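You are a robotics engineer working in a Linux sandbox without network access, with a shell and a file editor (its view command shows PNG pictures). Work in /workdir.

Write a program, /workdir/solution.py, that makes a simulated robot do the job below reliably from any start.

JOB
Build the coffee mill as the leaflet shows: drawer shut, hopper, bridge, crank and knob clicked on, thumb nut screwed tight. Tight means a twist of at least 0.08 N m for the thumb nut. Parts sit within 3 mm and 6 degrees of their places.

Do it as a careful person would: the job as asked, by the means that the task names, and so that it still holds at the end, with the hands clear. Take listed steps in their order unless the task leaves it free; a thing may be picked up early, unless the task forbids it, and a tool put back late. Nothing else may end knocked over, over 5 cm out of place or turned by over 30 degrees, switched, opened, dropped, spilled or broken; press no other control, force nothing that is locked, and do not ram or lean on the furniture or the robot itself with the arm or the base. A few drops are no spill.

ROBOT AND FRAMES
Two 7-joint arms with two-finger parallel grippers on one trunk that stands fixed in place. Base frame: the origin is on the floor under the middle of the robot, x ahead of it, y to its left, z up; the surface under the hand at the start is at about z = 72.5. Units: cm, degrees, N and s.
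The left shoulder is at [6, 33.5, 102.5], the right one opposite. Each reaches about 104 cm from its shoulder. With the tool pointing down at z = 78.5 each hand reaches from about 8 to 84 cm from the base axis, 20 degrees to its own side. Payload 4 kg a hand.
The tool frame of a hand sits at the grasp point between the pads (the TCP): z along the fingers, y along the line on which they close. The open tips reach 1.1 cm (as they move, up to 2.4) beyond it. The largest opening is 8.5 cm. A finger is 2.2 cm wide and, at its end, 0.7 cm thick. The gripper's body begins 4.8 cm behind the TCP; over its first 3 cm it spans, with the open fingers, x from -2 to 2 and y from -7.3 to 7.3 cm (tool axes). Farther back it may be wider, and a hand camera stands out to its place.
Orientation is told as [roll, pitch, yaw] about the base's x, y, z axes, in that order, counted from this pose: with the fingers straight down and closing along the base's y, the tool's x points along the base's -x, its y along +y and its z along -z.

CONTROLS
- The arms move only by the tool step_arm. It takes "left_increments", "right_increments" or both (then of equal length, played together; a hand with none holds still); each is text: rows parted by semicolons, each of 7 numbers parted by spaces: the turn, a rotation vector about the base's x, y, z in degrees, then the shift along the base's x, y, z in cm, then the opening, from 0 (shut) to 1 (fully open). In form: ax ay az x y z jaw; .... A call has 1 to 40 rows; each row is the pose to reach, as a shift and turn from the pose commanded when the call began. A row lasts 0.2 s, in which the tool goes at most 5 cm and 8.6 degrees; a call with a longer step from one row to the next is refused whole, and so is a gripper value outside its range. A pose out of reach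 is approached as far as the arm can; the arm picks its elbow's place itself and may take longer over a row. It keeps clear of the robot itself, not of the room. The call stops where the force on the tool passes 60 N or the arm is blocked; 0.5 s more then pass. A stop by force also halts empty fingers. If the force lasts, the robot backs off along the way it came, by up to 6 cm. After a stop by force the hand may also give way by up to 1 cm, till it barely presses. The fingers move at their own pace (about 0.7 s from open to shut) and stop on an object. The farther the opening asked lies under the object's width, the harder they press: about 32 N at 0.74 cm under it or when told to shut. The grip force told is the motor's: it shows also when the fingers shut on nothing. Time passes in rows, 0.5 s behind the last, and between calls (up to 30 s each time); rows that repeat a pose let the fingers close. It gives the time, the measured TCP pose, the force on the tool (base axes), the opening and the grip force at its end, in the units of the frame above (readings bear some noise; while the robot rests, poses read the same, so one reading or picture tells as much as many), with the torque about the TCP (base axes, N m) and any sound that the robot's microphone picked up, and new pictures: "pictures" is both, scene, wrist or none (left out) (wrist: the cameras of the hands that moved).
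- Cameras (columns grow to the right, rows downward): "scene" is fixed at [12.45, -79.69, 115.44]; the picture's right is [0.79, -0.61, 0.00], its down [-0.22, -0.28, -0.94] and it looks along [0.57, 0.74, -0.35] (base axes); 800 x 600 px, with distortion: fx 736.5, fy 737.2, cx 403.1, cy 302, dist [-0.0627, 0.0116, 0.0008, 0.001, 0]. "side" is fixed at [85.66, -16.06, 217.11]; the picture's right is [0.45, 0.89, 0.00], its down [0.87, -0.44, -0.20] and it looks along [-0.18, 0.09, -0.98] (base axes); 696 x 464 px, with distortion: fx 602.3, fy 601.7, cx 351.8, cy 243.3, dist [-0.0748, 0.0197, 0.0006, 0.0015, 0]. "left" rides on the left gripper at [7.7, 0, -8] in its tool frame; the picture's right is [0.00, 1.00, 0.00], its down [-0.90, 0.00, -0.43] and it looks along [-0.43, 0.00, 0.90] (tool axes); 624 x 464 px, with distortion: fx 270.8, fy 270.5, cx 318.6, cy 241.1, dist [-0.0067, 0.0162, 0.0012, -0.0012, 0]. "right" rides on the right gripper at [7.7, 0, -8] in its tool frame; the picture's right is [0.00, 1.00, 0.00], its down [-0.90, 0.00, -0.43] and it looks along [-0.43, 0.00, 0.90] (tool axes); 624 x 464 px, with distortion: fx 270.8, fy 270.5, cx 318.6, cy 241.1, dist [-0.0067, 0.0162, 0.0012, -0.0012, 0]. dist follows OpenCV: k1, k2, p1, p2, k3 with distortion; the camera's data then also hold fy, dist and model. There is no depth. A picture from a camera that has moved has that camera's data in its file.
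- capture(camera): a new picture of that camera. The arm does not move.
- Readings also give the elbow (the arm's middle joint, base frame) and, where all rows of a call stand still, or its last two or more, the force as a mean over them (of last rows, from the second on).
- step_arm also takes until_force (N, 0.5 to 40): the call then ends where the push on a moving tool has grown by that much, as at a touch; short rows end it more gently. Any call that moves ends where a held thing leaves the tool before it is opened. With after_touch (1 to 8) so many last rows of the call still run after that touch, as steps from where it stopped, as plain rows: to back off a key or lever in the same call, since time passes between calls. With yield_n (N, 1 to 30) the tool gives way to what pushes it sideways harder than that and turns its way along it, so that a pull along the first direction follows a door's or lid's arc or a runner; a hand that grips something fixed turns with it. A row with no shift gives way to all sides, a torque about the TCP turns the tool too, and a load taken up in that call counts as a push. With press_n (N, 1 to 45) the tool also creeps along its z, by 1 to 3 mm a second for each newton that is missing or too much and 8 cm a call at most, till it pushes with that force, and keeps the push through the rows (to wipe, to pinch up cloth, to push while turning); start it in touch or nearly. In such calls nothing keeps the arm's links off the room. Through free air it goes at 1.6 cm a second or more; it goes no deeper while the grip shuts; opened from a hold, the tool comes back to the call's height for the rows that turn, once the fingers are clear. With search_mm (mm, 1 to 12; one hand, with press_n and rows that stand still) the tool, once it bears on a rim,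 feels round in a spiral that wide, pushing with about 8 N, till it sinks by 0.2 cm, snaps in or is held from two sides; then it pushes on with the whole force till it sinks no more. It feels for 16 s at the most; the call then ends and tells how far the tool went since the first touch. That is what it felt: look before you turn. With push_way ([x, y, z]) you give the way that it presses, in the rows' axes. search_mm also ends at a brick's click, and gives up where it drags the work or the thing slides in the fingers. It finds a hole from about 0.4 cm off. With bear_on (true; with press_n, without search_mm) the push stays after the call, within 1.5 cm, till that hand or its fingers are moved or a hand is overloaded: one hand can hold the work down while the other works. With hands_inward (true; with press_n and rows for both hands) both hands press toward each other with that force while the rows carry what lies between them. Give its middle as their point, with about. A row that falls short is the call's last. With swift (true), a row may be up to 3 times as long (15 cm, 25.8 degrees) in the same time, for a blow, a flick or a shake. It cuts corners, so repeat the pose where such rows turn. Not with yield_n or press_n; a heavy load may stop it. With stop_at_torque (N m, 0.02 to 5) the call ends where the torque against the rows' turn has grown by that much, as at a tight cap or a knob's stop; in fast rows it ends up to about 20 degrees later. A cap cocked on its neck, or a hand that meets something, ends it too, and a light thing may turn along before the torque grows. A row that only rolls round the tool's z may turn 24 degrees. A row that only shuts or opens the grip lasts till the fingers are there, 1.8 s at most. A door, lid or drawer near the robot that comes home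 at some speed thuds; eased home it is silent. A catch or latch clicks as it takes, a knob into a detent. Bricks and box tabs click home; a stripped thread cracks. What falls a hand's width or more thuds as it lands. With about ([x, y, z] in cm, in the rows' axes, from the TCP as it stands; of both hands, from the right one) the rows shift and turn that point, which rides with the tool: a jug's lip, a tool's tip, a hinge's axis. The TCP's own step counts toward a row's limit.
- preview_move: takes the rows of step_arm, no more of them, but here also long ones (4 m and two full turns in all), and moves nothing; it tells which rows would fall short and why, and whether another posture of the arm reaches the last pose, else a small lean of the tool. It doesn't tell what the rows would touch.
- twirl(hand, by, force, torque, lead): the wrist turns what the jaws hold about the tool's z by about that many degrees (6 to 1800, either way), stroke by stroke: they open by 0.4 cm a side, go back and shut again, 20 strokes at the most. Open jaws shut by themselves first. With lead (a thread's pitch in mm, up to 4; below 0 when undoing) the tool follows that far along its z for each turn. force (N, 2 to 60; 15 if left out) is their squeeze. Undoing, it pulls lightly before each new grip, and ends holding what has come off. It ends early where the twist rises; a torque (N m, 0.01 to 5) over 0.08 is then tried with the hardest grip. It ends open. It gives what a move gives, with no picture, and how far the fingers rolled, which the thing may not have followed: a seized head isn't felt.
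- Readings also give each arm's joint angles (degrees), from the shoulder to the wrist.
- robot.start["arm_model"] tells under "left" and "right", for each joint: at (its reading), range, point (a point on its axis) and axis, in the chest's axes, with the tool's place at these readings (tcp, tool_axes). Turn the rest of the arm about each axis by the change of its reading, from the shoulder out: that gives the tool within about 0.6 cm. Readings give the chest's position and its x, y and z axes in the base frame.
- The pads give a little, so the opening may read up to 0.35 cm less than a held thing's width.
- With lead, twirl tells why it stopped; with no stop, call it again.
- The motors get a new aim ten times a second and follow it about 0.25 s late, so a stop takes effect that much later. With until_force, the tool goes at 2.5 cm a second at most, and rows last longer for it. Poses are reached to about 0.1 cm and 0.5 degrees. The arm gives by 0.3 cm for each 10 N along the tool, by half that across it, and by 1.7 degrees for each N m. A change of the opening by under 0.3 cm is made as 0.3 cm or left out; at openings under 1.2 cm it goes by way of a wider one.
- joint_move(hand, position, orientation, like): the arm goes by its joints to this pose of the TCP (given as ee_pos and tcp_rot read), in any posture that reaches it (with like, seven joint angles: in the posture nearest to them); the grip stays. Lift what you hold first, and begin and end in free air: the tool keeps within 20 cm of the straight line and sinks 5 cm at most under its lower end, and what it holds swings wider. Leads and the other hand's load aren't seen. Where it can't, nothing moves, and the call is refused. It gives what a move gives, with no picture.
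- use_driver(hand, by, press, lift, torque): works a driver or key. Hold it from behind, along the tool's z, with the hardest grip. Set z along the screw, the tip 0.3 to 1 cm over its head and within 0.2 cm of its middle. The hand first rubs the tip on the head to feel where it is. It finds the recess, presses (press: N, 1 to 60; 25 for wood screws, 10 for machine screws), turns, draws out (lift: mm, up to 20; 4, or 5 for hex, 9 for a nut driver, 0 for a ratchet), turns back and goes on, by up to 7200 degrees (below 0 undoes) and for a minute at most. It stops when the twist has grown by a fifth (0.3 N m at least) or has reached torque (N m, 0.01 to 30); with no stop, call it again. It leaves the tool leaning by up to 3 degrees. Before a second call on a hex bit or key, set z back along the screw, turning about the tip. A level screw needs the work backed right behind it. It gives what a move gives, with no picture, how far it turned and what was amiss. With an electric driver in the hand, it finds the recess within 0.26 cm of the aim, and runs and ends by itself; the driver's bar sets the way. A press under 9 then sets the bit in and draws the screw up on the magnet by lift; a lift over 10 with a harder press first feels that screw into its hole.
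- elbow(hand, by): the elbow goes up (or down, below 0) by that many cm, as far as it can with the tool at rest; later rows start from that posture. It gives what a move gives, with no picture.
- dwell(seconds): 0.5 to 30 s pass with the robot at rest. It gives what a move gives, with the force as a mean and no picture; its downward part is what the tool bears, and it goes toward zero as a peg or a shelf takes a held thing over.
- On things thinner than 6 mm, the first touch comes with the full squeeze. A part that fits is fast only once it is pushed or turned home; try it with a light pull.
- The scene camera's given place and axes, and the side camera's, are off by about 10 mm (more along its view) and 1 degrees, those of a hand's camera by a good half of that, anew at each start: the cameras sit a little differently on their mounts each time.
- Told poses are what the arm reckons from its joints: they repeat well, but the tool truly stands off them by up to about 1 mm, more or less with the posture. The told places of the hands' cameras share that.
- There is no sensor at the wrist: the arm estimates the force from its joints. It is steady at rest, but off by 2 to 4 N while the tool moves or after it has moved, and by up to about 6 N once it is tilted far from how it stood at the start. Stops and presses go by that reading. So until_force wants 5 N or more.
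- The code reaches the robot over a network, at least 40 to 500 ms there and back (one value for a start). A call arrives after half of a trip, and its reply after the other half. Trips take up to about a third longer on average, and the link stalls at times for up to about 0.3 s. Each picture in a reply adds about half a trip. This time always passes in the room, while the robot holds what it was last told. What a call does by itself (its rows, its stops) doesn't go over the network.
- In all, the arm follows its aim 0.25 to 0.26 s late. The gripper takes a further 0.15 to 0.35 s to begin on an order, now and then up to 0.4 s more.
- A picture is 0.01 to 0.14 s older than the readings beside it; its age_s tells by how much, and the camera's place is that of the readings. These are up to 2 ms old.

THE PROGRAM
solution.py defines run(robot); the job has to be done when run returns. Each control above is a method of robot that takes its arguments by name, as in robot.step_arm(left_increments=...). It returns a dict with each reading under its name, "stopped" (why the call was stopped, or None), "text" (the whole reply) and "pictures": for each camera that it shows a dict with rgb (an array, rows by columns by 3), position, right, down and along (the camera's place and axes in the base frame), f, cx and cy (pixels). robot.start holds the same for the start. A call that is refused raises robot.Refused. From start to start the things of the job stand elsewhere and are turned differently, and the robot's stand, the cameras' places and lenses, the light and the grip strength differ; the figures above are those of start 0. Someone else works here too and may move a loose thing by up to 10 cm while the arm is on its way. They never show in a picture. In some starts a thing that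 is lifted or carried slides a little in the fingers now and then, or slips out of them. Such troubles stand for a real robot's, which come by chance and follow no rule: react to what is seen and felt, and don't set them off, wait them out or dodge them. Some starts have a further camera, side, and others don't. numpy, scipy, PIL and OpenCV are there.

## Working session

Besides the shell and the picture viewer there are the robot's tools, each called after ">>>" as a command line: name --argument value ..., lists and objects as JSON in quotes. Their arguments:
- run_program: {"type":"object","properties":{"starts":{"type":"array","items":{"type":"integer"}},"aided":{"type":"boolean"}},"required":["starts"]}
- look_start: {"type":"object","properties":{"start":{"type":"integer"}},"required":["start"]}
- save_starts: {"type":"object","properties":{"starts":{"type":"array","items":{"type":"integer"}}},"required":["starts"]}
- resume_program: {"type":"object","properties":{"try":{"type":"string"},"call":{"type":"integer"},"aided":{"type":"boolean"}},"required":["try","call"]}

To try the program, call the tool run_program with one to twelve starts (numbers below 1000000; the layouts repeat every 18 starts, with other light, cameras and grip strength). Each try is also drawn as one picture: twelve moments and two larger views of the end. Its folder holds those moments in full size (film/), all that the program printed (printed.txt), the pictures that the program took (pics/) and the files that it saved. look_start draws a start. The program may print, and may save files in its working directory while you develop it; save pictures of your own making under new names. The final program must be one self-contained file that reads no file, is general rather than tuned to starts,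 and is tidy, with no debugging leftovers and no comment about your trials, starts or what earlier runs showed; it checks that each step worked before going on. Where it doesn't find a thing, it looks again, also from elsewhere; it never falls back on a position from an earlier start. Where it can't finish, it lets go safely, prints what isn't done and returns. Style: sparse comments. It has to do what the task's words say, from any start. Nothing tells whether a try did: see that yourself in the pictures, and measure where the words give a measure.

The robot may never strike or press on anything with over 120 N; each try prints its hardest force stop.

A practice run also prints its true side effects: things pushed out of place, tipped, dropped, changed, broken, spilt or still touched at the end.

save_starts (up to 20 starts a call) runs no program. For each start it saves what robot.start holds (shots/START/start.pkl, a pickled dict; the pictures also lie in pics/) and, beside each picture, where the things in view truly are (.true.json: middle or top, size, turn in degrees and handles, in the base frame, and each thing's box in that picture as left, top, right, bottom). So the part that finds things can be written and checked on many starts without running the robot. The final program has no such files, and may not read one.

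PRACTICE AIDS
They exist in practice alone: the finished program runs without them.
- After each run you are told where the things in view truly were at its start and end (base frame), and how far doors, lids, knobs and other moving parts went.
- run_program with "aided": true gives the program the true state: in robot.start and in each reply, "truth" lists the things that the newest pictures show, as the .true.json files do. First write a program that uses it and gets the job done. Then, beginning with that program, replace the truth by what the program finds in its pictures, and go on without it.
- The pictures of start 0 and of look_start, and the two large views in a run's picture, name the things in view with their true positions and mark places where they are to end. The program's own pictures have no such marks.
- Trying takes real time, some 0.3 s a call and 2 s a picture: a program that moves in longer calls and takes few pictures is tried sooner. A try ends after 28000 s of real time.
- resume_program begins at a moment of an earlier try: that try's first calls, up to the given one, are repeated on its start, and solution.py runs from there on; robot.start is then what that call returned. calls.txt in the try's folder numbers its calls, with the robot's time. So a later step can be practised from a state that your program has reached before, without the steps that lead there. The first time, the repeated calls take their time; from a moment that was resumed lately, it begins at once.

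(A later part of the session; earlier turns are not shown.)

```bash
cd /workdir; cat src/e_robot.py src/d_scene.py
```

```text
from d_scene import *


# ---------------------------------------------------------------- arms

EASY = np.array([-20.0, 40.0, -45.0, 75.0, 25.0, 75.0, 70.0])


class Arm:
    def __init__(self, model, chest):
        self.zero = np.array(model["at"])
        self.low, self.high = np.array(model["range"], float).T + np.outer((1, -1), (4, 4, 4, 12, 4, 4, 4))
        self.points, self.axes = chest @ model["point"], np.array(model["axis"]) @ chest.R.T
        self.tool = chest @ Pose(model["tcp"], np.array(model["tool_axes"]).T)
        self.roll_sense = np.sign(self.axes[6] @ self.tool.R[:, 2])

    def forward(self, joints):
        moved, points, axes = Pose(), [], []
        for point, axis, angle in zip(self.points, self.axes, joints - self.zero):
            points.append(moved @ point)
            axes.append(moved.R @ axis)
            R = turn(axis * angle)
            moved = moved @ Pose(point - R @ point, R)
        return moved @ self.tool, np.array(points), np.array(axes)

    def solve(self, target, joints, any_roll=False):
        """The posture that the arm comes to from these joint angles, or None."""
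        joints, free = np.array(joints, float), np.ones(7)
        for _ in range(30):
            tool, points, axes = self.forward(joints)
            twist = swing(tool.R[:, 2], target.R[:, 2]) if any_roll else turn_of(target.R @ tool.R.T)
            miss = np.concatenate([target.p - tool.p, 30 * np.radians(twist)])
            if norm(miss) < 0.3:
                joints[6] = wrap(joints[6] + self.roll_sense * Pose(R=tool.R.T @ target.R).yaw)
                return joints
            slopes = np.hstack([np.cross(axes, tool.p - points), 30 * axes]).T * free
            step = np.degrees(slopes.T @ np.linalg.solve(slopes @ slopes.T + 2 * np.eye(6), miss))
            wanted = joints + step * min(1, 15 / max(np.abs(step).max(), 1e-9))
            joints = np.clip(wanted, self.low, self.high)
            free = np.where(wanted != joints, 0.2, free)
        return None

    def strain(self, *poses):
        """How awkward these poses are for the arm; infinite where one is out of reach."""
        joints, worst = EASY, 0.0
        for pose in poses:
            joints = self.solve(pose, joints, any_roll=True)
            if joints is None or abs(joints[6]) > 160:
                return np.inf
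            worst = max(worst, norm(joints - EASY) / 120 + max(0, 30 - joints[3]) / 15 + max(0, abs(joints[5]) - 100) / 15)
        return worst


def line(a, b, step, angle=8.0, long_way=False):
    """Poses from a to b; the tool may roll the long way round."""
    tip = swing(a.R[:, 2], b.R[:, 2])
    roll = Pose(R=(turn(tip) @ a.R).T @ b.R).yaw
    roll -= np.copysign(360, roll) * long_way
    count = int(np.ceil(max(norm(b.p - a.p) / step, np.hypot(norm(tip), roll) / angle, 1)))
    return [Pose(a.p + (b.p - a.p) * k, turn(tip * k) @ a.R @ turn((0, 0, roll * k))) for k in np.arange(1, count + 1) / count]


class Link:
    """Calls the robot's controls and counts the clicks that it hears."""

    def __init__(self, robot):
        self.robot, self.clicks = robot, 0

    def __call__(self, control, **arguments):
        try:
            reply = getattr(self.robot, control)(**arguments)
        except self.robot.Refused as refusal:
            raise Trouble(f"{control} was refused: {refusal}")
        self.clicks += any("heard" in text and ("snap" in text or "click" in text) for text in reply.get("text", "").split("\n"))
        return reply


class Hand:
    def __init__(self, link, name, scene):
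        self.link, self.name, self.scene, robot = link, name, scene, link.robot
        self.side = 1 if name == "left" else -1
        self.arm = Arm(robot.start["arm_model"][name], Pose(robot.start["chest position"], np.array(robot.start["chest axes"]).T))
        self.mount, self.offset = np.zeros(6), np.zeros(3)
        self.load = self.hold = self.held = None
        self.parked = False
        self.read(robot.start)
        self.aim, self.jaw = self.at, self.gap

    def read(self, reply):
        rot = Rotation.from_euler("xyz", reply[self.name + "_tcp_rot"], degrees=True).as_matrix()
        self.at = Pose(np.array(reply[self.name + "_ee_pos"]) + self.offset, rot @ TOOL_DOWN)
        self.gap = reply[self.name + "_finger_gap"]
        self.joints = np.array(reply[self.name + "_joint angles"])
        return reply

    def play(self, poses, jaw=None, **options):
        """Runs the poses as rows and tells whether they were cut short."""
        self.jaw, self.parked = self.jaw if jaw is None else jaw, False
        opening = np.clip(self.jaw / OPEN, 0, 1)
        rows = "; ".join(" ".join(f"{v:.3f}" for v in (*turn_of(p.R @ self.aim.R.T), *(p.p - self.aim.p), opening)) for p in poses)
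        reply = self.read(self.link("step_arm", **{self.name + "_increments": rows}, **options))
        cut = bool(reply["stopped"]) or "out of reach" in reply["text"] or norm(self.at.p - poses[-1].p) > 0.8
        self.aim = self.at if cut or "press_n" in options else poses[-1]
        if self.load and ("left the tool" in reply["text"] or self.gap < 0.5 * self.hold.width):
            part, self.load = self.load, None
            part.pose, part.last = None, self.at @ self.held @ part.shape.middle
            raise Slip(f"the {part.name} slipped out of the fingers")
        return cut

    def run(self, poses, jaw=None, **options):
        size = 40 if all(norm(turn_of(pose.R @ poses[0].R.T)) < 80 for pose in poses) else 21
        return any(self.play(poses[k:k + size], jaw, **options) for k in range(0, len(poses), size))

    def go(self, target, speed=2.0, jaw=None, **options):
        return self.run(line(self.aim, target, speed, min(8, 5 * speed)), jaw, **options)

    def grip(self, gap):
        self.play([self.aim], gap)

    def spread(self, gap):
        """Sets the empty fingers, first backing off to where that touches nothing."""
        if not self.load and abs(gap - self.jaw) > 0.2:
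            spots = (self.aim.backed(d) for d in np.arange(0, 12, 0.5))
            spot = next((s for s in spots if all(self.room(s, g) > 0.6 for g in np.linspace(self.gap, gap, 4))), self.aim.raised(8))
            if norm(spot.p - self.aim.p) > 0:
                self.go(spot)
            self.grip(gap)

    def room(self, tool, gap=None, skip=()):
        """How much room the hand and its load have to spare at that pose."""
        points, need = hand_points(round(self.gap if gap is None else gap, 1))
        spare = (self.scene.room(tool @ points, [*skip, self.load]) - need).min()
        if self.load:
            spare = min(spare, self.scene.room(tool @ self.held @ self.load.shape.points[::4], [*skip, self.load]).min())
        return spare

    def follows(self, poses, joints=None):
        """Whether the arm can follow the poses with its links clear of the table and the things."""
        def spare(joints):
            elbow, wrist = self.arm.forward(joints)[1][[3, 5]]
            return min(elbow[2] - TABLE - 16, self.scene.room(np.linspace(elbow, wrist, 6), [self.load]).min() - 5.5)

        least, joints = (min(0, spare(self.joints) - 0.5), self.joints) if joints is None else (0, joints)
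        for pose in poses:
            joints = self.arm.solve(pose, joints)
            if joints is None or spare(joints) < least:
                return False
        return True

    def connects(self, a, b):
        """Whether the arm can go up from one pose and over to the other."""
        joints, high = self.arm.solve(a, EASY, any_roll=True), a.raised(max(3, b.p[2] - a.p[2]))
        return joints is not None and any(self.follows([a, high] + line(high, b, 8, 15, long_way), joints) for long_way in (False, True))

    def route(self, target):
        """Rows along the lowest free way to the target, or None."""
        least = min(1.0, self.room(self.aim), self.room(target)) - 0.1
        for rise in (0, 2, 4, 7, 11, 16, 22) if self.room(target) > -0.2 else ():
            for way in (UP, np.array([-0.6, 0, 0.8]))[:1 + (rise > 0)]:
                for first, second in ((1, 0), (0, 1), (1, 1))[:3 if rise else 1]:
                    a, b = self.aim.moved(way * rise * first), target.moved(way * rise * second)
                    for long_way in (False, True):
                        def path(step, angle):
                            return (line(self.aim, a, step) * first * (rise > 0) + line(a, b, step, angle, long_way)
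                                    + line(b, target, step) * second)

                        rows = path(2.5 if self.load else 4.5, 8)
                        if self.follows(rows):
                            if all(self.room(pose) > least for pose in path(1.0, 4)):
                                return rows
                            break
        return None

    def travel(self, target, gap=OPEN):
        self.spread(gap)
        rows = self.route(target)
        if rows is None or self.run(rows + rows[-1:]):
            raise Trouble(f"the {self.name} hand found no free way")

    def free_spot(self, pose, way, gap, least=1.0):
        """The nearest pose along the way from there with a finger's breadth to spare."""
        spots = (pose.moved(way * d) for d in np.arange(least, 12, 0.5))
        return next((spot for spot in spots if self.room(spot, gap) > 1.0), pose.moved(way * max(least, 4)))

    def withdraw(self, way=None, speed=1.5):
        return self.go(self.free_spot(self.aim, -self.aim.R[:, 2] if way is None else way, self.gap), speed)

    def release(self):
        part, self.load = self.load, None
        part.pose = self.at @ self.held
        self.grip(min(OPEN, self.hold.width + 1.2))
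        self.withdraw()

    def park(self):
        if not self.parked:
            for way in (UP, (-0.6, 0, 0.8), (-0.9, 0, 0.4)):
                high = self.aim.moved(np.multiply(way, max(0, TABLE + 29 - self.aim.p[2]) / way[2]))
                if self.follows(line(self.aim, high, 4)):
                    break
            self.go(high, 4.5)
            self.read(self.link("joint_move", hand=self.name, position=[36.0, 42.0 * self.side, TABLE + 33],
                                orientation=[0.0, 0.0, 70.0 * self.side], like=[-55.0, 20.0, -55.0, 100.0, 15.0, 75.0, 110.0]))
            self.aim, self.parked = self.at, True

    def look(self):
        view = View(self.link("capture", camera=self.name)["pictures"][self.name], self.mount, self.gap)
        self.offset += 0.3 * (view.tool.p - self.at.p)
        self.aim = self.at = view.tool
        return view

    def look_at(self, point, distance, yaw, pitch):
        """A view of the point, with the tool leaning or farther off where it must; None if there is no such place."""
        self.spread(OPEN)
        outward = np.cross(unit((point - self.arm.points[0]) * (1, 1, 0)), UP)
        for extra, lean, more in sorted(grid((0, 3, 7, 12), (0, 15, 30, 45), (0, 30)), key=lambda o: o[0] / 3 + o[1] / 15 + o[2] / 20):
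            R = turn(outward * lean) @ turn((0, 0, self.side * (yaw + more))) @ turn((0, pitch, 0)) @ TOOL_DOWN
            pose = Pose(point - R @ (CAMERA @ (0, 0, distance + extra)), R)
            rows = self.room(pose) > 1.2 and self.arm.strain(pose) < 2.6 and self.route(pose)
            if rows:
                self.run(rows + rows[-1:])
                return self.look()
        return None

    def survey(self, point, distance, angles=((0, 15, 0), (0, 135, 0))):
        """Views of the point; each angle is an extra distance, a yaw and a pitch."""
        angles = angles[::-1] if self.joints[6] < 70 else angles
        views = [view for view in (self.look_at(point, distance + extra, yaw, pitch) for extra, yaw, pitch in angles) if view]
        if not views:
            raise Trouble(f"the {self.name} hand cannot get a view there")
        return views
from c_vision import *


# ---------------------------------------------------------------- the things on the table

@dataclass(eq=False)
class Thing:
    shape: Shape
    pose: Pose = None
    period: float = 180                # of its symmetry about z; 0 where it is round
    rests: tuple = ((0, 0, 0),)        # turns that give the ways it can lie, the usual one first
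    margin: float = 0.1                # the room that it is given
    slew: float = 180                  # how far it may be turned from facing the robot

    @property
    def middle(self):
        return self.pose @ self.shape.middle

    def spins(self, step):
        return np.arange(0, 360, self.period or step)

    def lying(self, rest):
        """The thing, turned like that, on z = 0 with its middle over the origin."""
        R = turn(rest)
        return Pose(-R @ self.shape.middle * (1, 1, 0) - UP * (self.shape.points @ R[2]).min(), R)

    def attitudes(self, rest, step):
        pose = self.lying(rest)
        angles = np.arange(0, max(self.period, 1) if abs(pose.R[2, 2]) > 0.99 else 360, step)
        return [spin(angle) @ pose for angle in angles if abs(wrap(angle)) <= self.slew]


@dataclass
class Hold:
    point: tuple                       # between the pads
    width: float
    depths: tuple                      # how far the finger tips may reach past that point
    stance: tuple = (0, 0, 0)          # the hand's turn from pointing down and closing along y
    pitch: float = 0.0                 # the best lean about the closing line
    spread: float = 1.8                # how much wider the fingers open
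    flip: float = 0.0                  # the cost of turning the camera to the other side
    drop: float = 0.0                  # how high above its seat the part has to be let go

    @property
    def opening(self):
        return min(OPEN, self.width + self.spread)


@dataclass(eq=False)
class Part(Thing):
    name: str = ""
    side: int = 0                      # the half of the table that is searched first
    holds: tuple = ()                  # the usual one first
    seat: tuple = (0, 0, 0)            # its place, in the case's frame
    way: tuple = (0, 0, 1)             # the direction that it comes from
    entry: float = 0.0                 # how far from its seat it is free of the mill
    slack: float = 0.45                # how far from its seat it may rest before it is pushed or turned home
    snap: tuple = None                 # the gap and the height of the finger tips that press it home
    last: np.ndarray = None            # where it was before it got lost

    def grips(self):
        """Costs, holds and tool poses in the part's frame."""
        for rank, hold in enumerate(self.holds):
            flips = (0, 180) if self.period == 360 or norm(hold.point[:2]) else (0,)
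            for angle, flip, pitch, depth in grid(self.spins(15), flips, np.arange(-165, 181, 15), hold.depths):
                R = turn(hold.stance) @ turn((0, 0, flip)) @ turn((0, pitch, 0)) @ TOOL_DOWN
                cost = 3 * rank + abs(pitch - hold.pitch) / 15 + 3 * (hold.depths[0] - depth) + max(0, -pitch) / 40 + hold.flip * (flip > 0)
                yield cost, hold, spin(angle) @ Pose(hold.point, R).backed(tip_reach(hold.width) - depth)


def make_parts():
    upright, sideways, upturned, flanks = (0, 0, 0), (0, 90, 0), (180, 0, 0), ((90, 0, 0), (-90, 0, 0))
    low = (0.5, 0.3, 0.1, -0.1)
    return [
        Part(CASE, name="case", period=90, holds=[Hold((0, -4.05, 7.3), 4.0, (0.8,), spread=2.2)]),
        Part(DRAWER, name="drawer", side=1, period=360, seat=(0, -5.36, 1.2), way=(0, -1, 0), entry=9.6, slack=6.5,
             holds=[Hold((0, 1.6, 2.0), 7.4, (0.8,), stance=(0, 0, -90), flip=2.5)]),
        Part(RING, name="ring", side=1, period=0, rests=(upright, sideways, upturned), seat=(0, 0, 6.2), entry=2.0, slack=0.3,
             holds=[Hold((0, 0, 2.6), 4.06, (0.5, 0.2)), Hold((0, 0, 1.0), 4.06, (0.8, 0.5), pitch=135, drop=1.6)]),
        Part(SPINDLE, name="spindle", side=1, period=0, rests=(upright, (0, 96, 0)), seat=(0, 0, 5.4), entry=3.8, slack=0.3,
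             holds=[Hold((0, 0, 8.0), 0.98, (1.0, 0.4, 0.1))]),
        Part(HOPPER, name="hopper", side=-1, period=0, rests=(upright, (0, 66, 0), upturned), seat=(0, 0, 8.2), entry=8.4, snap=(7.9, 4.0),
             holds=[Hold((0, -4.2, 3.6), 0.4, (0.8,), stance=(5.5, 0, 0)), Hold((0, 0, 0.1), 5.96, (0.6, 0.3), pitch=135)]),
        Part(BRIDGE, name="bridge", side=1, period=180, rests=(upright, flanks[0], upturned), seat=(0, 0, 11.45), entry=5.1, snap=(1.5, 2.08),
             holds=[Hold((0, 0, 1.4), 2.14, (0.85, 0.5, 0.1, -0.3))] + [Hold((2.8, 0, 0.97), 0.42, (0.4, 0.2), stance, drop=2.2) for stance in flanks]),
        Part(COLLAR, name="collar", side=-1, period=0, rests=(upright, sideways), seat=(0, 0, 13.55), entry=3.0, slack=0.35,
             holds=[Hold((0, 0, 0.5), 2.9, (0.3, 0.1, -0.1, -0.3))]),
        Part(CRANK, name="crank", side=-1, period=360, rests=(upright, *flanks, upturned), seat=(0, 0, 14.35), entry=2.2, snap=(1.1, 1.17),
             holds=[Hold((0, 0, 0.7), 1.92, low)] + [Hold((5.4, 0, 0.59), 0.42, (0.4, 0.2), stance, drop=0.4) for stance in flanks]),
        Part(NUT, name="nut", side=-1, period=0, rests=(upright, sideways, (0, 140, 0)), seat=(0, 0, 15.65), entry=0.95, slack=0.85,
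             holds=[Hold((0, 0, 0.7), 2.34, low)]),
        Part(KNOB, name="knob", side=-1, period=0, rests=((0, 78, 0), upright), seat=(7.7, 0, 15.4), entry=1.2, snap=(0.0, 3.5),
             holds=[Hold((0, 0, 2.3), 2.68, (0.9, 0.6, 0.3), pitch=60)]),
    ]


def tiles(x, y):
    """The middles of 10 cm squares that reach this far each way."""
    return grid(np.arange(-x, x + 1, 10), np.arange(-y, y + 1, 10))


class Scene:
    def __init__(self, parts):
        self.boards = [Thing(shape, margin=0.0) for shape in BOARDS]
        self.beakers = [Thing(shape, period=0, margin=0.8) for shape in BEAKERS]
        self.leaflet = Thing(LEAFLET, rests=((0, 20, 0),), margin=0.8, slew=35)
        self.socket = Thing(SOCKET)
        self.backdrop, self.supports = self.boards + [self.leaflet], self.boards + parts[:1]
        self.things = self.backdrop + self.beakers + [self.socket] + parts

    def known(self, skip=()):
        return [thing for thing in self.things if thing.pose and thing not in skip]

    def centre(self):
        return np.mean([board.pose.p[:2] for board in self.boards], 0)

    def clearance(self, points, skip=()):
        """How far each point is from the nearest thing, up to a few cm."""
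        room = np.full(len(points), 8.0)
        for thing in self.known(skip):
            local = thing.pose.inv() @ points
            near = (np.abs(local - thing.shape.middle) < thing.shape.high - thing.shape.middle + 8).all(1)
            if near.any():
                room[near] = np.minimum(room[near], -thing.shape.depth(local[near]) - thing.margin)
        return room

    def room(self, points, skip=()):
        return np.minimum(points[:, 2] - TABLE, self.clearance(points, skip))

    def free_ground(self, part):
        """A spot on a board near the part, with as much room as there is."""
        spots = np.concatenate([board.pose @ grid(span(4, 2), span(8, 2), [0.8]) for board in self.boards])
        return spots[np.argmax(self.clearance(spots + UP, [part, *self.boards]) - 0.1 * norm(spots - part.middle))]

    def ground(self, point):
        """The height of the table, the board or the lid under the point."""
        tops = [(TABLE + t.shape.high[2], t) for t in self.supports if t.pose]
        return max([TABLE] + [z for z, t in tops if z < point[2] + 1 and t.shape.depth(t.pose.inv() @ (*point[:2], z - 0.4)) > 0])

    def footing(self, part, pose):
        """One where the pose rests on something, less where it floats or has sunk into things."""
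        points = pose @ part.shape.points[::2]
        sunk = next((h for h in span(1.5, 0.1) if self.room(points + (h - 0.2) * UP, [part, self.socket]).min() > -0.25), 1.5)
        return 0.5 + 0.5 * np.exp(-4 * max(0, abs(sunk) - 0.35) ** 2)

    def open_views(self, views, point, skip):
        """The views without the things that stand between the camera and the point."""
        things = self.known([*skip, *self.backdrop])
        return [view.without([(t.shape, t.pose) for t in things if norm(t.middle - view.told.p) < norm(point - view.told.p) + 1])
                for view in views]

    def detect(self, thing, views, area, rests, height=TABLE):
        """Where the thing may lie within those tiles: poses with their matches, the best first."""
        shape, others = thing.shape, self.known([thing, *self.backdrop])
        views = [view.without([(t.shape, t.pose) for t in others if (t.pose @ t.shape.points)[:, 2].max() > height + 0.6]) for view in views]
        step = min(75 / shape.radius, 30)
        poses = [flat(x, y, height + 0.4) @ pose for rest in rests for pose in thing.attitudes(rest, step) for x, y in area]
        found = []
        for rough in search(shape, poses, grid(np.arange(-4.5, 5), np.arange(-4.5, 5), [0]), views, 4, 8, max(2, 0.6 * shape.radius)):
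            turned = [rough.turned((0, 0, a), rough @ shape.middle) for a in span(step / 2, step / 4)]
            for start in search(shape, turned, grid(span(1, 0.25), span(1, 0.25), (-0.4, 0.4)), views, 2, 1, 0):
                pose = fit(shape, start, views, (1, 1, 0.2, 2, 2, 10), (3, 2, 2))
                if self.clearance(pose @ shape.middle[None], [thing, self.socket, *self.boards]) > -0.6:
                    found.append((pose, match(shape, pose, views)))
        return sorted(found, key=lambda item: -item[1])

    def place(self, thing, views, area):
        """Finds a big thing that stands flat on the table."""
        found = self.detect(thing, views, area, thing.rests)
        if not found:
            raise Trouble("the case, the boards and the leaflet were not all seen")
        pose = found[0][0]
        thing.pose = flat(*pose.p[:2], TABLE, pose.yaw) @ Pose(R=turn(thing.rests[0]))

    def spot(self, thing, views, area, height=TABLE):
        """The thing's pose if it lies there in its usual way, else None."""
        return next((pose for pose, score in self.detect(thing, views, area, thing.rests[:1], height) if score > 0.25), None)

    def refine(self, part, guess, views):
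        """The part's pose from close views, and its match; it may lean on a board's edge."""
        shape, middle = part.shape, guess @ part.shape.middle
        turns = span(30, 6) if part.period or 45 < guess.tilt < 170 else [0]
        starts = search(shape, [guess.turned((0, 0, a), middle) for a in turns], grid(span(1.6, 0.2), span(1.6, 0.2), span(0.4, 0.4)), views, 3, 3, 0.7)
        lean = np.degrees(0.8 / shape.radius)
        starts += [start.turned(turn((0, 0, a)) @ (lean, 0, 0), start @ shape.middle) for start in starts[:1] for a in range(0, 360, 60)]
        pose, score = best_fit(shape, starts + [guess], views)
        ground = self.ground(pose.p)
        if pose.tilt < 6 and abs(pose.p[2] - ground) < 0.3:
            level = fit(shape, flat(*pose.p[:2], ground, pose.yaw), views, LEVEL, (3, 2, 1.5))
            if match(shape, level, views) > score - 0.03:
                return level, score
        return pose, score * self.footing(part, pose)

    def other_rests(self, part, pose, views):
        """The best fits of the part at that place in each of the ways it can lie."""
        middle = pose @ part.shape.middle
        spot = flat(*middle[:2], self.ground(middle))
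        for rest in part.rests:
            poses = [spot @ attitude for attitude in part.attitudes(rest, 10)]
            for start in search(part.shape, poses, grid(span(1.2, 0.3), span(1.2, 0.3), [0]), views, 3, 2, part.shape.radius):
                yield self.refine(part, start, views)
```

```bash
cd /workdir; cat src/a_geometry.py src/b_shapes.py
```

```text
"""Builds the coffee mill. Parts are found by matching their outlines in the hand cameras' pictures."""
import copy
import itertools
from dataclasses import dataclass
from functools import lru_cache

import cv2
import numpy as np
from scipy.spatial.transform import Rotation

TABLE = 72.5
UP = np.array([0.0, 0.0, 1.0])
TOOL_DOWN = np.diag([-1.0, 1.0, -1.0])


class Trouble(Exception):
    pass


class Slip(Trouble):
    pass


# ---------------------------------------------------------------- geometry

def turn(vector):
    return cv2.Rodrigues(np.radians(np.asarray(vector, float)))[0]


def turn_of(matrix):
    return np.degrees(Rotation.from_matrix(matrix).as_rotvec())


def norm(v):
    return np.linalg.norm(v, axis=-1)


def unit(v):
    return np.asarray(v, float) / max(norm(v), 1e-9)


def wrap(angle, period=360.0):
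    return (angle + period / 2) % period - period / 2


def swing(a, b):
    """The shortest turn that takes direction a to direction b."""
    axis = np.cross(a, b)
    return unit(axis) * np.degrees(np.arctan2(norm(axis), a @ b))


def grid(*axes):
    return np.stack(np.meshgrid(*axes, indexing="ij"), -1).reshape(-1, len(axes))


def span(reach, step):
    return np.arange(-round(reach / step), round(reach / step) + 1) * step


class Pose:
    def __init__(self, p=(0, 0, 0), R=None):
        self.p = np.array(p, float)
        self.R = np.eye(3) if R is None else np.array(R, float)

    def __matmul__(self, other):
        if isinstance(other, Pose):
            return Pose(self.p + self.R @ other.p, self.R @ other.R)
        return np.asarray(other, float) @ self.R.T + self.p

    def inv(self):
        return Pose(-self.R.T @ self.p, self.R.T)

    def moved(self, shift):
        return Pose(self.p + shift, self.R)

    def raised(self, height):
        return self.moved(UP * height)

    def backed(self, distance):
        return self.moved(-distance * self.R[:, 2])

    def turned(self, vector, pivot):
        return Pose(pivot, turn(vector)) @ self.moved(-np.asarray(pivot, float))

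    @property
    def yaw(self):
        return np.degrees(np.arctan2(self.R[1, 0] - self.R[0, 1], self.R[0, 0] + self.R[1, 1]))

    @property
    def tilt(self):
        return np.degrees(np.arccos(np.clip(self.R[2, 2], -1, 1)))


def flat(x, y, z, yaw=0.0):
    return Pose((x, y, z), turn((0, 0, yaw)))


def spin(angle):
    return flat(0, 0, 0, angle)


def tool_pose(p, yaw=0.0, lean=(0, 0, 0)):
    return Pose(p, turn(lean) @ turn((0, 0, yaw)) @ TOOL_DOWN)
from a_geometry import *


# ---------------------------------------------------------------- shapes

class Block:
    """With cut, a solid is a hollow that is open in that direction."""

    def __init__(self, x, y, z, cut=None):
        self.low, self.high = np.array([x, y, z], float).T
        self.corners = grid(x, y, z)
        self.cut = cut

    def depth(self, points):
        return np.minimum(points - self.low, self.high - points).min(-1)

    def skin(self, step):
        points = grid(*(np.linspace(a, b, int(np.ceil((b - a) / step)) + 1) for a, b in zip(self.low, self.high)))
        return points[self.depth(points) < 0.01]

    def edges(self, step):
        axes = np.eye(3)
        for k in range(3):
            i, j = (k + 1) % 3, (k + 2) % 3
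            count = max(1, round((self.high[k] - self.low[k]) / step))
            for a, b in grid((-1, 1), (-1, 1)):
                p = np.zeros((count, 3))
                p[:, k] = self.low[k] + (np.arange(count) + 0.5) / count * (self.high[k] - self.low[k])
                p[:, i] = (self.high if a > 0 else self.low)[i]
                p[:, j] = (self.high if b > 0 else self.low)[j]
                yield p, axes[k], a * axes[i], b * axes[j], True


class Lathe:
    """A profile of (radius, height) corners, anticlockwise, turned about its z."""
    CELL = 0.02

    def __init__(self, profile, pose=None, cut=None):
        self.profile = np.array(profile, float)
        self.pose = pose or Pose()
        self.cut = cut
        self.corners = np.concatenate([self.pose.p + self.ring(np.arange(16) * np.pi / 8, r, z) for r, z in profile])
        self.low = self.profile[:, 1].min() - 0.3
        cells = np.round((self.profile - (0, self.low)) / self.CELL).astype(np.int32)
        inner = cv2.fillPoly(np.zeros(cells.max(0)[::-1] + 16, np.uint8), [cells], 1)
        self.field = self.CELL * (cv2.distanceTransform(inner, cv2.DIST_L2, 3) - cv2.distanceTransform(1 - inner, cv2.DIST_L2, 3))

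    def ring(self, angle, r, z):
        return np.stack(np.broadcast_arrays(r * np.cos(angle), r * np.sin(angle), z), -1) @ self.pose.R.T

    def depth(self, points):
        q = self.pose.inv() @ points
        cells = np.array([q[..., 2] - self.low, np.hypot(q[..., 0], q[..., 1])]) / self.CELL + 0.5
        rows, cols = (np.clip(c, 0, size - 1) for c, size in zip(cells, self.field.shape))
        return self.field[rows.astype(int), cols.astype(int)] - self.CELL * np.hypot(cells[0] - rows, cells[1] - cols)

    def edges(self, step):
        runs = np.roll(self.profile, -1, 0) - self.profile
        normals = runs[:, ::-1] * (1, -1) / norm(runs)[:, None]
        for k, (r, z) in enumerate(self.profile):
            if r > 0:
                count = max(12, round(2 * np.pi * r / step))
                a = np.arange(count) * 2 * np.pi / count
                yield (self.pose.p + self.ring(a, r, z), self.ring(a + np.pi / 2, 1, 0), self.ring(a, *normals[k - 1]),
                       self.ring(a, *normals[k]), normals[k - 1] @ normals[k] < 0.7)
            length = norm(runs[k])
            if normals[k, 0] > 0.05 and length > 0.15 and not self.cut:
                count, half = max(1, round(length / step)), np.pi / 48
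                a = np.repeat(np.arange(48) * 2 * half, count)
                along = self.profile[k] + np.tile((np.arange(count) + 0.5) / count, 48)[:, None] * runs[k]
                yield (self.pose.p + self.ring(a, *along.T), self.ring(a, *runs[k] / length), self.ring(a - half, *normals[k]),
                       self.ring(a + half, *normals[k]), False)


def tube(inner, outer, low, high, x=0.0, cut=None):
    return Lathe([(inner, low), (outer, low), (outer, high), (inner, high)], Pose((x, 0, 0)), cut)


class Shape:
    def __init__(self, colour, step, *solids):
        self.colour, self.solids, self.sights = colour, solids, {}
        columns = []
        for solid in solids:
            for p, tangent, a, b, sharp in solid.edges(step):
                if solid.cut:
                    a, b = (np.where((u @ solid.cut > 0.1)[..., None], u, -u) for u in (a, b))
                columns.append([np.broadcast_to(v, p.shape) for v in (p, tangent, a, b)] + [np.full(len(p), sharp)])
        columns = [np.concatenate(c) for c in zip(*columns)]
        surface = np.abs(self.depth(columns[0])) < 0.035
        self.points, self.tangents, self.side_a, self.side_b, self.sharp = (c[surface] for c in columns)
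        self.low, self.high = self.points.min(0), self.points.max(0)
        self.middle, self.radius = (self.low + self.high) / 2, norm(self.high - self.low) / 2
        self.ray = np.arange(0.1, 2 * self.radius, step * 0.6)
        cloud = np.random.default_rng(0).uniform(self.low, self.high, (3000, 3))
        self.inside = cloud[self.depth(cloud) > 0.06][:40]

    def depth(self, points):
        """How far inside the points are; below zero outside."""
        depth = self.solids[0].depth(points)
        for s in self.solids[1:]:
            if s.cut:
                depth = np.minimum(depth, -np.maximum(s.depth(points), s.depth(points - s.cut)))
            else:
                depth = np.maximum(depth, s.depth(points))
        return depth

    def piece(self, axis, low, high):
        """The same shape with only the edges between these bounds."""
        twin, keep = copy.copy(self), (self.points[:, axis] > low) & (self.points[:, axis] < high)
        for name in ("points", "tangents", "side_a", "side_b", "sharp"):
            setattr(twin, name, getattr(self, name)[keep])
        twin.sights = {}
        return twin

    def seen_from(self, eye, grain):
        """Indices of the edge points that show from there, and which of them are outlines."""
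        key = (grain, *np.round(unit(eye - self.middle) / grain), round(np.log(norm(eye - self.middle)) / grain / 3))
        if key not in self.sights:
            rays = (eye - self.points) / norm(eye - self.points)[:, None]
            a, b = (rays * self.side_a).sum(1) > 0, (rays * self.side_b).sum(1) > 0
            index = np.flatnonzero(((a != b) | (a & self.sharp)) & (np.abs((rays * self.tangents).sum(1)) < 0.96))
            depth = self.depth(self.points[index, None] + rays[index, None] * self.ray[:, None])
            index = index[(depth < 0.05 - 0.04 * np.minimum(self.ray, 4)).all(1)]
            self.sights[key] = index, (a != b)[index]
        return self.sights[key]


# Colours as bounds on log(red / green), log(blue / green) and log(green).
BRASS = (-0.1, -3.0, 3.0), (0.7, -0.55, 6.0)
IRON = (-0.2, -0.36, 0.0), (0.22, 0.2, 4.75)
STEEL = (-0.2, -0.75, 0.0), (0.4, 0.2, 4.75)
WALNUT = (0.2, -0.65, 0.0), (0.7, -0.05, 5.3)
BEECH = (0.08, -0.75, 3.8), (0.45, -0.2, 6.0)
GREEN = (-0.35, -0.45, 4.2), (-0.06, -0.05, 6.0)
CREAM = (-0.05, -0.28, 4.6), (0.15, 0.05, 6.0)
PAPER = (-0.1, -0.28, 4.2), (0.18, 0.1, 6.0)
PLASTICS = ((0.1, -3.0, 3.6), (0.5, -0.85, 6.0)), ((-1.3, -1.3, 3.4), (-0.25, -0.5, 6.0)), ((0.1, 0.15, 3.2), (0.8, 0.9, 6.0))

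LID = Shape(WALNUT, 0.3, Block((-5.92, 5.92), (-5.92, 5.92), (6.15, 8.2)))
CASE = Shape(WALNUT, 0.4, *LID.solids, Block((-5.4, 5.4), (-5.4, 5.4), (1.1, 6.2)), Block((-6.5, 6.5), (-5.85, 6.5), (0.0, 1.2)),
             Block((-3.77, 3.77), (-5.4, 4.5), (1.2, 5.2), cut=(0, -1, 0)), tube(0, 2.18, 6.2, 8.2, cut=(0, 0, 1)))
PULL = Shape(BRASS, 0.15, Lathe([(0, 0.7), (0.4, 0.7), (0.4, 1.5), (1.0, 1.85), (1.0, 2.55), (0.7, 2.9), (0, 2.9)], Pose((0, 0, 2.2), turn((90, 0, 0)))))
DRAWER = Shape(BEECH, 0.35, Block((-3.7, 3.7), (-0.1, 8.8), (0.0, 3.72)), Block((-3.3, 3.3), (-0.05, 8.8), (0.38, 3.72), cut=(0, 0.6, 0.6)),
               Block((-3.35, 3.35), (8.78, 9.2), (0.2, 3.54)), Block((-4.34, 4.34), (-0.76, -0.06), (0.0, 4.35)), *PULL.solids)
RING = Shape(STEEL, 0.2, Lathe([(1.44, 0), (1.82, 0), (2.03, 0.21), (2.03, 3.0), (1.62, 3.0)]))
SPINDLE = Shape(STEEL, 0.2, Lathe([(0, 0), (0.2, 0), (0.33, 0.15), (0.33, 0.95), (1.25, 0.95), (1.25, 1.65), (0.55, 3.5), (0.49, 3.5),
                                   (0.49, 8.9), (0.37, 8.9), (0.37, 10.2), (0.29, 10.2), (0.29, 11.0), (0.19, 11.15), (0, 11.15)]))
HOPPER = Shape(BRASS, 0.3, Lathe([(2.12, 0), (2.98, 0), (2.98, 0.21), (2.5, 0.26), (2.5, 1.1), (2.95, 1.4), (3.61, 1.9), (4.1, 2.5),
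                                  (4.34, 3.2), (4.43, 4.0), (4.25, 4.0), (4.12, 3.2), (3.85, 2.55), (3.36, 2.0), (2.12, 1.24)]))
BRIDGE = Shape(IRON, 0.2, tube(0.63, 1.07, 0.74, 2.08),
               Block((-4.91, -0.8), (-0.68, 0.68), (0.76, 1.18)), Block((0.8, 4.91), (-0.68, 0.68), (0.76, 1.18)),
               Block((-4.91, -4.56), (-0.68, 0.68), (0, 0.86)), Block((4.56, 4.91), (-0.68, 0.68), (0, 0.86)))
COLLAR = Shape(BRASS, 0.15, tube(0.63, 1.45, 0, 0.8))
CRANK = Shape(IRON, 0.2, tube(0.48, 0.96, 0, 1.17), Block((0.7, 7.3), (-0.57, 0.57), (0.38, 0.8)), tube(0, 0.78, 0.07, 1.02, 7.7),
              Lathe([(0, 0.8), (0.32, 0.8), (0.32, 2.08), (0.22, 2.2), (0, 2.2)], Pose((7.7, 0, 0))))
NUT = Shape(BRASS, 0.15, Lathe([(0.33, 0), (1.17, 0), (1.17, 1.14), (0.87, 1.14), (0.8, 1.44), (0.47, 1.7), (0, 1.8), (0, 0.9), (0.33, 0.9)]))
KNOB = Shape(BEECH, 0.15, Lathe([(0.42, 0), (0.86, 0), (0.86, 1.4), (1.13, 1.7), (1.31, 2.05), (1.34, 2.5), (1.2, 2.9), (0.9, 3.25),
                                 (0.45, 3.44), (0, 3.5), (0, 1.3), (0.42, 1.3)]))
BOARDS = [Shape(colour, 1.0, Block((-11, 11), (-15, 15), (0, 0.8))) for colour in (CREAM, GREEN)]
BEAKERS = [Shape(colour, 0.4, Lathe([(0, 0), (2.5, 0), (2.87, 8.8), (2.62, 8.8), (2.3, 0.5), (0, 0.5)])) for colour in PLASTICS]
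LEAFLET = Shape(PAPER, 1.0, Block((0, 0.3), (-21, 21), (0, 28.1)))
SOCKET = Shape(CREAM, 0.3, tube(0.4, 1.5, -0.2, 0.8))
SHAFT, TIP, PIN = SPINDLE.piece(2, 3.6, 12), SPINDLE.piece(2, 9.05, 12), CRANK.piece(0, 5.5, 9)
LABEL, BESIDE_LABEL = (grid(across, [-6.0], (6.7, 7.1, 7.5)) for across in (span(2.2, 0.4), (-5.2, -4.6, -4, -3.4, 3.4, 4, 4.6, 5.2)))

OPEN = 8.5
CAMERA = Pose((7.7, 0.0, -8.02), turn((0, -25.5, 0)) @ turn((0, 0, 90)))


def tip_reach(gap):
    return np.sqrt(5.7 ** 2 - (gap / 2 - 0.6) ** 2) - 3.28


def finger_blocks(gap):
    half, tip = gap / 2, tip_reach(gap)
    finger = [(1.1, half + 0.75, tip - 1.5, tip), (1.1, half + 1.35, tip - 4.4, tip - 1.5), (1.5, half + 2.3, tip - 6.0, tip - 4.4),
              (1.9, max(half + 3.2, 5.0), -7.8, tip - 6.0)]
    return [Block((-x, x), sorted((side * half, side * y)), z) for x, y, *z in finger for side in (1, -1)]


@lru_cache(None)
def hand_points(gap):
    """Points on the hand in the tool's frame, and the room that each needs."""
    body = [Block((-2.2, 2.2), (-6.4, 6.4), (-10.3, -4.8)), Block((-3.8, 3.8), (-3.8, 3.8), (-30, -7.8)),
            Block((3.8, 10), (-1.3, 1.3), (-11.5, -8.2)), Block((-6, -3.5), (-2, 2), (-12, -8.3)), Block((3, 7.5), (-4.6, 4.6), (-17, -14.5))]
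    fingers = finger_blocks(gap)
    near, far = np.concatenate([b.skin(0.6) for b in fingers[:4]]), np.concatenate([b.skin(1.4) for b in fingers[4:] + body])
    return np.concatenate([near, far]), np.concatenate([np.full(len(near), 0.05), np.full(len(far), 0.4)])
```

```bash
cd /workdir; cat src/c_vision.py
```

```text
from b_shapes import *


# ---------------------------------------------------------------- pictures

def sample(image, pixels):
    spots = pixels.reshape(-1, 2).astype(np.float32)
    values = cv2.remap(image, np.resize(spots, (len(spots) // 512 + 1, 512, 2)), None, cv2.INTER_LINEAR)
    return values.reshape(-1, *image.shape[2:])[:len(spots)].reshape(*pixels.shape[:-1], *image.shape[2:])


class View:
    """A hand camera's picture. mount is that camera's correction, shared by all its pictures."""

    def __init__(self, picture, mount, gap):
        axes = Rotation.from_matrix(np.array([picture[k] for k in ("right", "down", "along")]).T).as_matrix()
        self.told = Pose(picture["position"], axes)
        self.tool = self.told @ CAMERA.inv()
        self.mount = mount
        self.focal = np.array([picture["f"], picture.get("fy", picture["f"])])
        self.centre = np.array([picture["cx"], picture["cy"]])
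        self.dist = picture.get("dist", np.zeros(5))
        smooth = cv2.GaussianBlur(np.asarray(picture["rgb"], np.float32)[:, :, :3], (0, 0), 0.7)
        self.slope_x = cv2.Sobel(smooth, -1, 1, 0, scale=1 / 8)
        self.slope_y = cv2.Sobel(smooth, -1, 0, 1, scale=1 / 8)
        self.tint = np.log(smooth + 8) @ np.float32([[1, 0, 0], [-1, -1, 1], [0, 1, 0]])
        self.maps = {}
        self.clear = np.pad(np.ones(np.subtract(smooth.shape[:2], 8), np.float32), 4)
        half, tip = gap / 2, tip_reach(gap)
        link = [(x, y, z) for x in (-1.4, 1.4) for y, z in ((half, tip - 3.8), (half + 2.2, tip - 4.3), (half / 3 + 5.7, -6.8), (0, -6.8))]
        palm = grid((-2, 2), (-3.5, 3.5), (-6.5, -4.8))
        for corners in [block.corners for block in finger_blocks(gap)[:4]] + [link, np.multiply(link, (1, -1, 1)), palm]:
            self.cover(self.tool @ corners)

    def cover(self, corners):
        hull = cv2.convexHull(np.round(self.project(corners)).astype(np.int32))
        cv2.polylines(cv2.fillConvexPoly(self.clear, hull, 0), [hull], True, 0, 5)

    def without(self, things):
        """The same view with these (shape, pose) pairs masked out."""
        twin = copy.copy(self)
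        twin.clear = self.clear.copy()
        for shape, pose in things:
            for solid in shape.solids:
                if not solid.cut:
                    twin.cover(pose @ solid.corners)
        return twin

    def held_at(self, tool):
        """The same picture as if the tool had stood there."""
        twin = copy.copy(self)
        twin.told, twin.tool = tool @ CAMERA, tool
        return twin

    def pose(self, extra=0.0):
        d = self.mount + extra
        return self.told @ Pose(d[:3], turn(d[3:]))

    def project(self, points, extra=0.0):
        q = self.pose(extra).inv() @ points
        depth = np.maximum(q[..., 2], 0.3)
        x, y = np.clip(q[..., 0] / depth, -5, 5), np.clip(q[..., 1] / depth, -5, 5)
        k1, k2, p1, p2, k3 = self.dist
        r2 = np.minimum(x * x + y * y, 2.5)
        gain = 1 + r2 * (k1 + r2 * (k2 + r2 * k3))
        bent = (x * gain + 2 * p1 * x * y + p2 * (r2 + 2 * x * x), y * gain + 2 * p2 * x * y + p1 * (r2 + 2 * y * y))
        return np.stack(bent, -1) * self.focal + self.centre

    def cells(self, points):
        pixels = np.round(self.project(points)).astype(int)
        return tuple(np.clip(pixels[..., 1 - k], 0, self.clear.shape[k] - 1) for k in (0, 1))

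    def coloured(self, colour, points):
        """For each point, whether it shows in that colour, and whether it shows at all."""
        if colour not in self.maps:
            self.maps[colour] = cv2.inRange(self.tint, *colour) > 0
        cells = self.cells(points)
        return np.array([self.maps[colour][cells] * self.clear[cells], self.clear[cells]])

    def tint_at(self, points):
        cells = self.cells(points)
        shown = self.clear[cells] > 0
        return np.median(self.tint[cells][shown], 0) if shown.mean() > 0.5 else np.full(3, np.nan)

    def outline(self, shape, pose, grain=0.02):
        """The shape's visible edge points: indices, outline flags, pixels and normals in the picture."""
        index, outer = shape.seen_from(pose.inv() @ self.pose().p, grain)
        pixels = self.project(pose @ shape.points[index])
        along = self.project(pose @ (shape.points[index] + 0.05 * shape.tangents[index])) - pixels
        return index, outer, pixels, along[:, ::-1] * (1, -1) / (norm(along)[:, None] + 1e-9)

    def edge_map(self, blur):
        """For each of eight directions, how near a clear edge of that direction is."""
        if blur not in self.maps:
            gx, gy = self.slope_x, self.slope_y
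            xx, xy, yy = (gx * gx).sum(2), (gx * gy).sum(2), (gy * gy).sum(2)
            strength, angle = np.sqrt(xx + yy), np.arctan2(2 * xy, xx - yy) / 2
            pixels = np.stack(np.meshgrid(*map(np.arange, strength.shape[::-1])), -1)
            across = np.stack([np.cos(angle), np.sin(angle)], -1)
            ridge = (strength >= sample(strength, pixels + across)) & (strength >= sample(strength, pixels - across))
            edges = strength ** 2 / (strength ** 2 + 25) * ridge
            disc = cv2.getStructuringElement(cv2.MORPH_ELLIPSE, (2 * blur + 1,) * 2)
            layers = [cv2.dilate(np.float32(edges * np.cos(angle - k * np.pi / 8) ** 16), disc) for k in range(8)]
            self.maps[blur] = np.float16([cv2.GaussianBlur(layer, (0, 0), 0.7 * blur) for layer in layers])
        return self.maps[blur]

    def scores(self, shape, pose, shifts, blur):
        """A rough match for the pose at each of the shifts, as a sum and the most it could be."""
        index, outer, _, normals = self.outline(shape, pose, 0.03 * blur)
        stride = len(index) // 70 + 1
        weight = np.where(outer[::stride], 1.0, 0.4) * stride
        layer = np.round(np.arctan2(normals[::stride, 1], normals[::stride, 0]) / np.pi * 8).astype(int) % 8
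        rows, cols = self.cells(pose @ shape.points[index[::stride]] + shifts[:, None])
        clear = self.clear[rows, cols]
        return (self.edge_map(blur)[layer, rows, cols] * clear) @ weight, clear @ weight

    def find_edges(self, shape, pose, reach):
        """For each visible edge point: the offset of the likeliest edge in the picture, how clear that is, and the point's weight."""
        index, outer, pixels, normals = self.outline(shape, pose)
        offsets = span(np.ceil(reach) + 1, 0.5)
        spots = pixels[:, None] + normals[:, None] * offsets[:, None]
        gx, gy, nx, ny = sample(self.slope_x, spots), sample(self.slope_y, spots), *normals.T[:, :, None, None]
        strength, along = norm(gx * nx + gy * ny), norm(gx * ny - gy * nx)
        straight = strength ** 2 / (strength ** 2 + along ** 2 + 1e-3)
        peak = np.zeros(strength.shape, bool)
        peak[:, 1:-1] = (strength[:, 1:-1] >= strength[:, :-2]) & (strength[:, 1:-1] > strength[:, 2:])
        clear = strength ** 2 / (strength ** 2 + 25) * straight ** 3 * peak * sample(self.clear, spots)
        best = np.clip((clear * strength ** 0.3 * np.exp(-(offsets / reach) ** 2)).argmax(1), 2, len(offsets) - 3)
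        rows = np.arange(len(best))
        a, b, c = (strength[rows, best + k] for k in (-2, 0, 2))
        offset = offsets[best] + np.clip((a - c) / (2 * np.minimum(a - 2 * b + c, -1e-3)), -0.5, 0.5)
        weight = np.where(outer, 1.0, 0.45) * (sample(self.clear, pixels) > 0.99)
        return shape.points[index], pixels, normals, offset, clear[rows, best], weight


# How far a fit may stray: cm along, and degrees about, x, y and z.
FREE = (3.0, 3.0, 3.0, 30.0, 30.0, 30.0)
LEVEL = (3.0, 3.0, 1e-5, 1e-4, 1e-4, 30.0)
GRIPPED = (0.004, 0.03, 0.3, 0.2, 3.0, 0.2)
SEATED = (1.0, 1.0, 1.0, 0.5, 0.5, 20.0)
SLIDING = (1.0, 1.0, 1e-5, 1e-4, 1e-4, 0.2)
MOUNT = (0.5, 0.5, 0.7, 0.7, 0.7, 0.7)


def fit(shape, start, views, spread=FREE, reaches=(6, 4, 3, 2, 2, 1.5), pivot=None, calibrate=False):
    """Moves the shape's edges onto those in the pictures; calibrate corrects the camera's mount as well."""
    size = 12 if calibrate else 6
    prior = 1 / np.concatenate([spread, MOUNT])[:size] ** 2
    steps = (np.eye(12) * np.tile([0.01] * 3 + [0.1] * 3, 2))[:size]
    pivot = start @ shape.middle if pivot is None else pivot
    strayed = np.concatenate([np.zeros(6), views[0].mount])

    def placed(d):
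        return start.turned(d[3:6], pivot).moved(d[:3])

    for reach in reaches:
        pose, nearby = placed(strayed), [placed(strayed + d) for d in steps]
        rows = []
        for view in views:
            points, pixels, normals, offset, clear, weight = view.find_edges(shape, pose, reach)
            slopes = [((view.project(near @ points, d[6:]) - pixels) * normals).sum(1) / d.sum() for near, d in zip(nearby, steps)]
            rows.append((np.array(slopes).T, offset, clear * weight))
        slopes, offset, clear = (np.concatenate(c) for c in zip(*rows))
        change = np.zeros(size)
        for width in (reach, reach * 0.6, reach * 0.4, reach * 0.3):
            weight = clear / (1 + ((offset - slopes @ change) / width) ** 2) ** 2 / (0.5 * reach) ** 2
            change = np.linalg.solve((slopes.T * weight) @ slopes + np.diag(prior), slopes.T @ (weight * offset) - prior * strayed[:size])
        strayed[:size] += change
        views[0].mount[:] = strayed[6:]
    return placed(strayed)


def colour_share(colour, points, views):
    hits, shown = sum(view.coloured(colour, points).sum(-1) for view in views)
    return hits / (shown + 5)


def likeness(shape, points, views):
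    return np.clip(0.3 + 1.4 * colour_share(shape.colour, points, views), 0, 1)


def support(shape, pose, views, slack=1.0):
    """How much of the shape's outline the pictures bear out, and how much of it is in sight."""
    *_, offset, clear, weight = (np.concatenate(c) for c in zip(*(view.find_edges(shape, pose, 2 * slack) for view in views)))
    return np.array([(weight * clear * np.exp(-(offset / slack) ** 2 / 2)).sum(), weight.sum()])


def match(shape, pose, views, slack=1.0):
    """The share of the outline that is borne out, lessened where the colour is wrong."""
    found, shown = support(shape, pose, views, slack)
    return found / (shown + 8) * likeness(shape, pose @ shape.inside, views)


def best_fit(shape, starts, views, spread=FREE, pivot=None):
    """The best of the fits from several starting poses, and its match."""
    rough = [fit(shape, start, views, spread, (5, 4, 3), pivot) for start in starts]
    rough.sort(key=lambda pose: -match(shape, pose, views, 1.5))
    fine = [fit(shape, pose, views, spread, (3, 2, 2, 1.5), pivot) for pose in rough[:3]]
    return max(((pose, match(shape, pose, views)) for pose in fine), key=lambda found: found[1])


def search(shape, poses, shifts, views, blur, count, apart):
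    """The likeliest few of the poses, each tried at all the shifts, that lie apart."""
    found = []
    for pose in poses:
        probes = pose @ shape.inside[:12] + shifts[:, None]
        showing = [view for view in views if view.clear[view.cells(probes[::5])].any()]
        colour = likeness(shape, probes, showing) if showing else np.zeros(1)
        likely = colour > 0.5
        if likely.any():
            hits, most = np.sum([view.scores(shape, pose, shifts[likely], blur) for view in showing], 0)
            score = hits / (most + 15) * colour[likely]
            found += [(score[k], pose.moved(shifts[likely][k])) for k in np.argsort(-score)[:8]]
    best, corners = [], grid(*zip(shape.low, shape.high))
    for _, pose in sorted(found, key=lambda item: -item[0]):
        if len(best) < count and all(norm(pose @ corners - other @ corners).max() > apart for other in best):
            best.append(pose)
    return best
```

```bash
cd /workdir; grep -n "^HOOK\|^RESUME" solution.py; cat pl.sh; cat sm.py
```

```text
1504:RESUME = None
1505:HOOK = '/workdir/hook_toss.py'
#!/bin/bash
# plans of a part: pl.sh run part next
d=$(ls -d runs/${1/:/_start}* | head -1)
sed -n "/STATE $2/,/STATE ${3:-XXX}/p" $d/log.txt | awk '/^ *#[0-9]+/{n=$1} /< find |< plan \[|> put_down|> nudge|^ *! |DROPPED|< plan_push/{print n, $0}' | sed 's/  */ /g; s/ cpu [0-9.]*//; s/, / /g; s/\] pose <[^>]*>/]/' | cut -c1-150
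import sys,re,glob
for d in [d for r in sys.argv[1:] if r[0].isdigit() for d in sorted(glob.glob(f'/workdir/runs/{int(r.split(":")[0]):03d}_start'+(r.split(":")[1] if ":" in r else "*")))]:
    print('==',d.split('/')[-1])
    n=0; last=''
    for l in open(d+'/log.txt'):
        l=l.strip()
        m=re.match(r'#(\d+)',l)
        if m: n=int(m.group(1))
        short=re.sub(r' cpu [\d.]+','',l).replace(', ',' ')
        if l.startswith('!') and l.split(':',1)[1]!=last: print(' ',n,short); last=l.split(':',1)[1]
        elif l.startswith('> mount'): last=''
        elif l.startswith('< lower False'): print(' ',n,'lower False')
        elif 'Traceback' in l or 'Error' in l or 'REFUSED' in l: print(' ',n,short[:200])
        elif 'search_mm' in l or 'thud' in l or 'crack' in l or 'passed' in l: print(' ',re.sub(r'\[.*gap','',short)[:150])
        elif l.startswith('< check_grip'):
            v=[float(x) for x in re.findall(r'-?\d+\.\d+',l)]
            if 'v' in sys.argv or max(map(abs,v[:3]))>0.25 or max(map(abs,v[3:6]))>5 or len(v)>9 and max(map(abs,v[6:9]))>0.25: print(' ',n,short[14:])
        elif l.startswith('< measure ') or l.startswith('< find '):
            if 'v' in sys.argv or l.startswith('< measure inf'): print(' ',n,short)
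```

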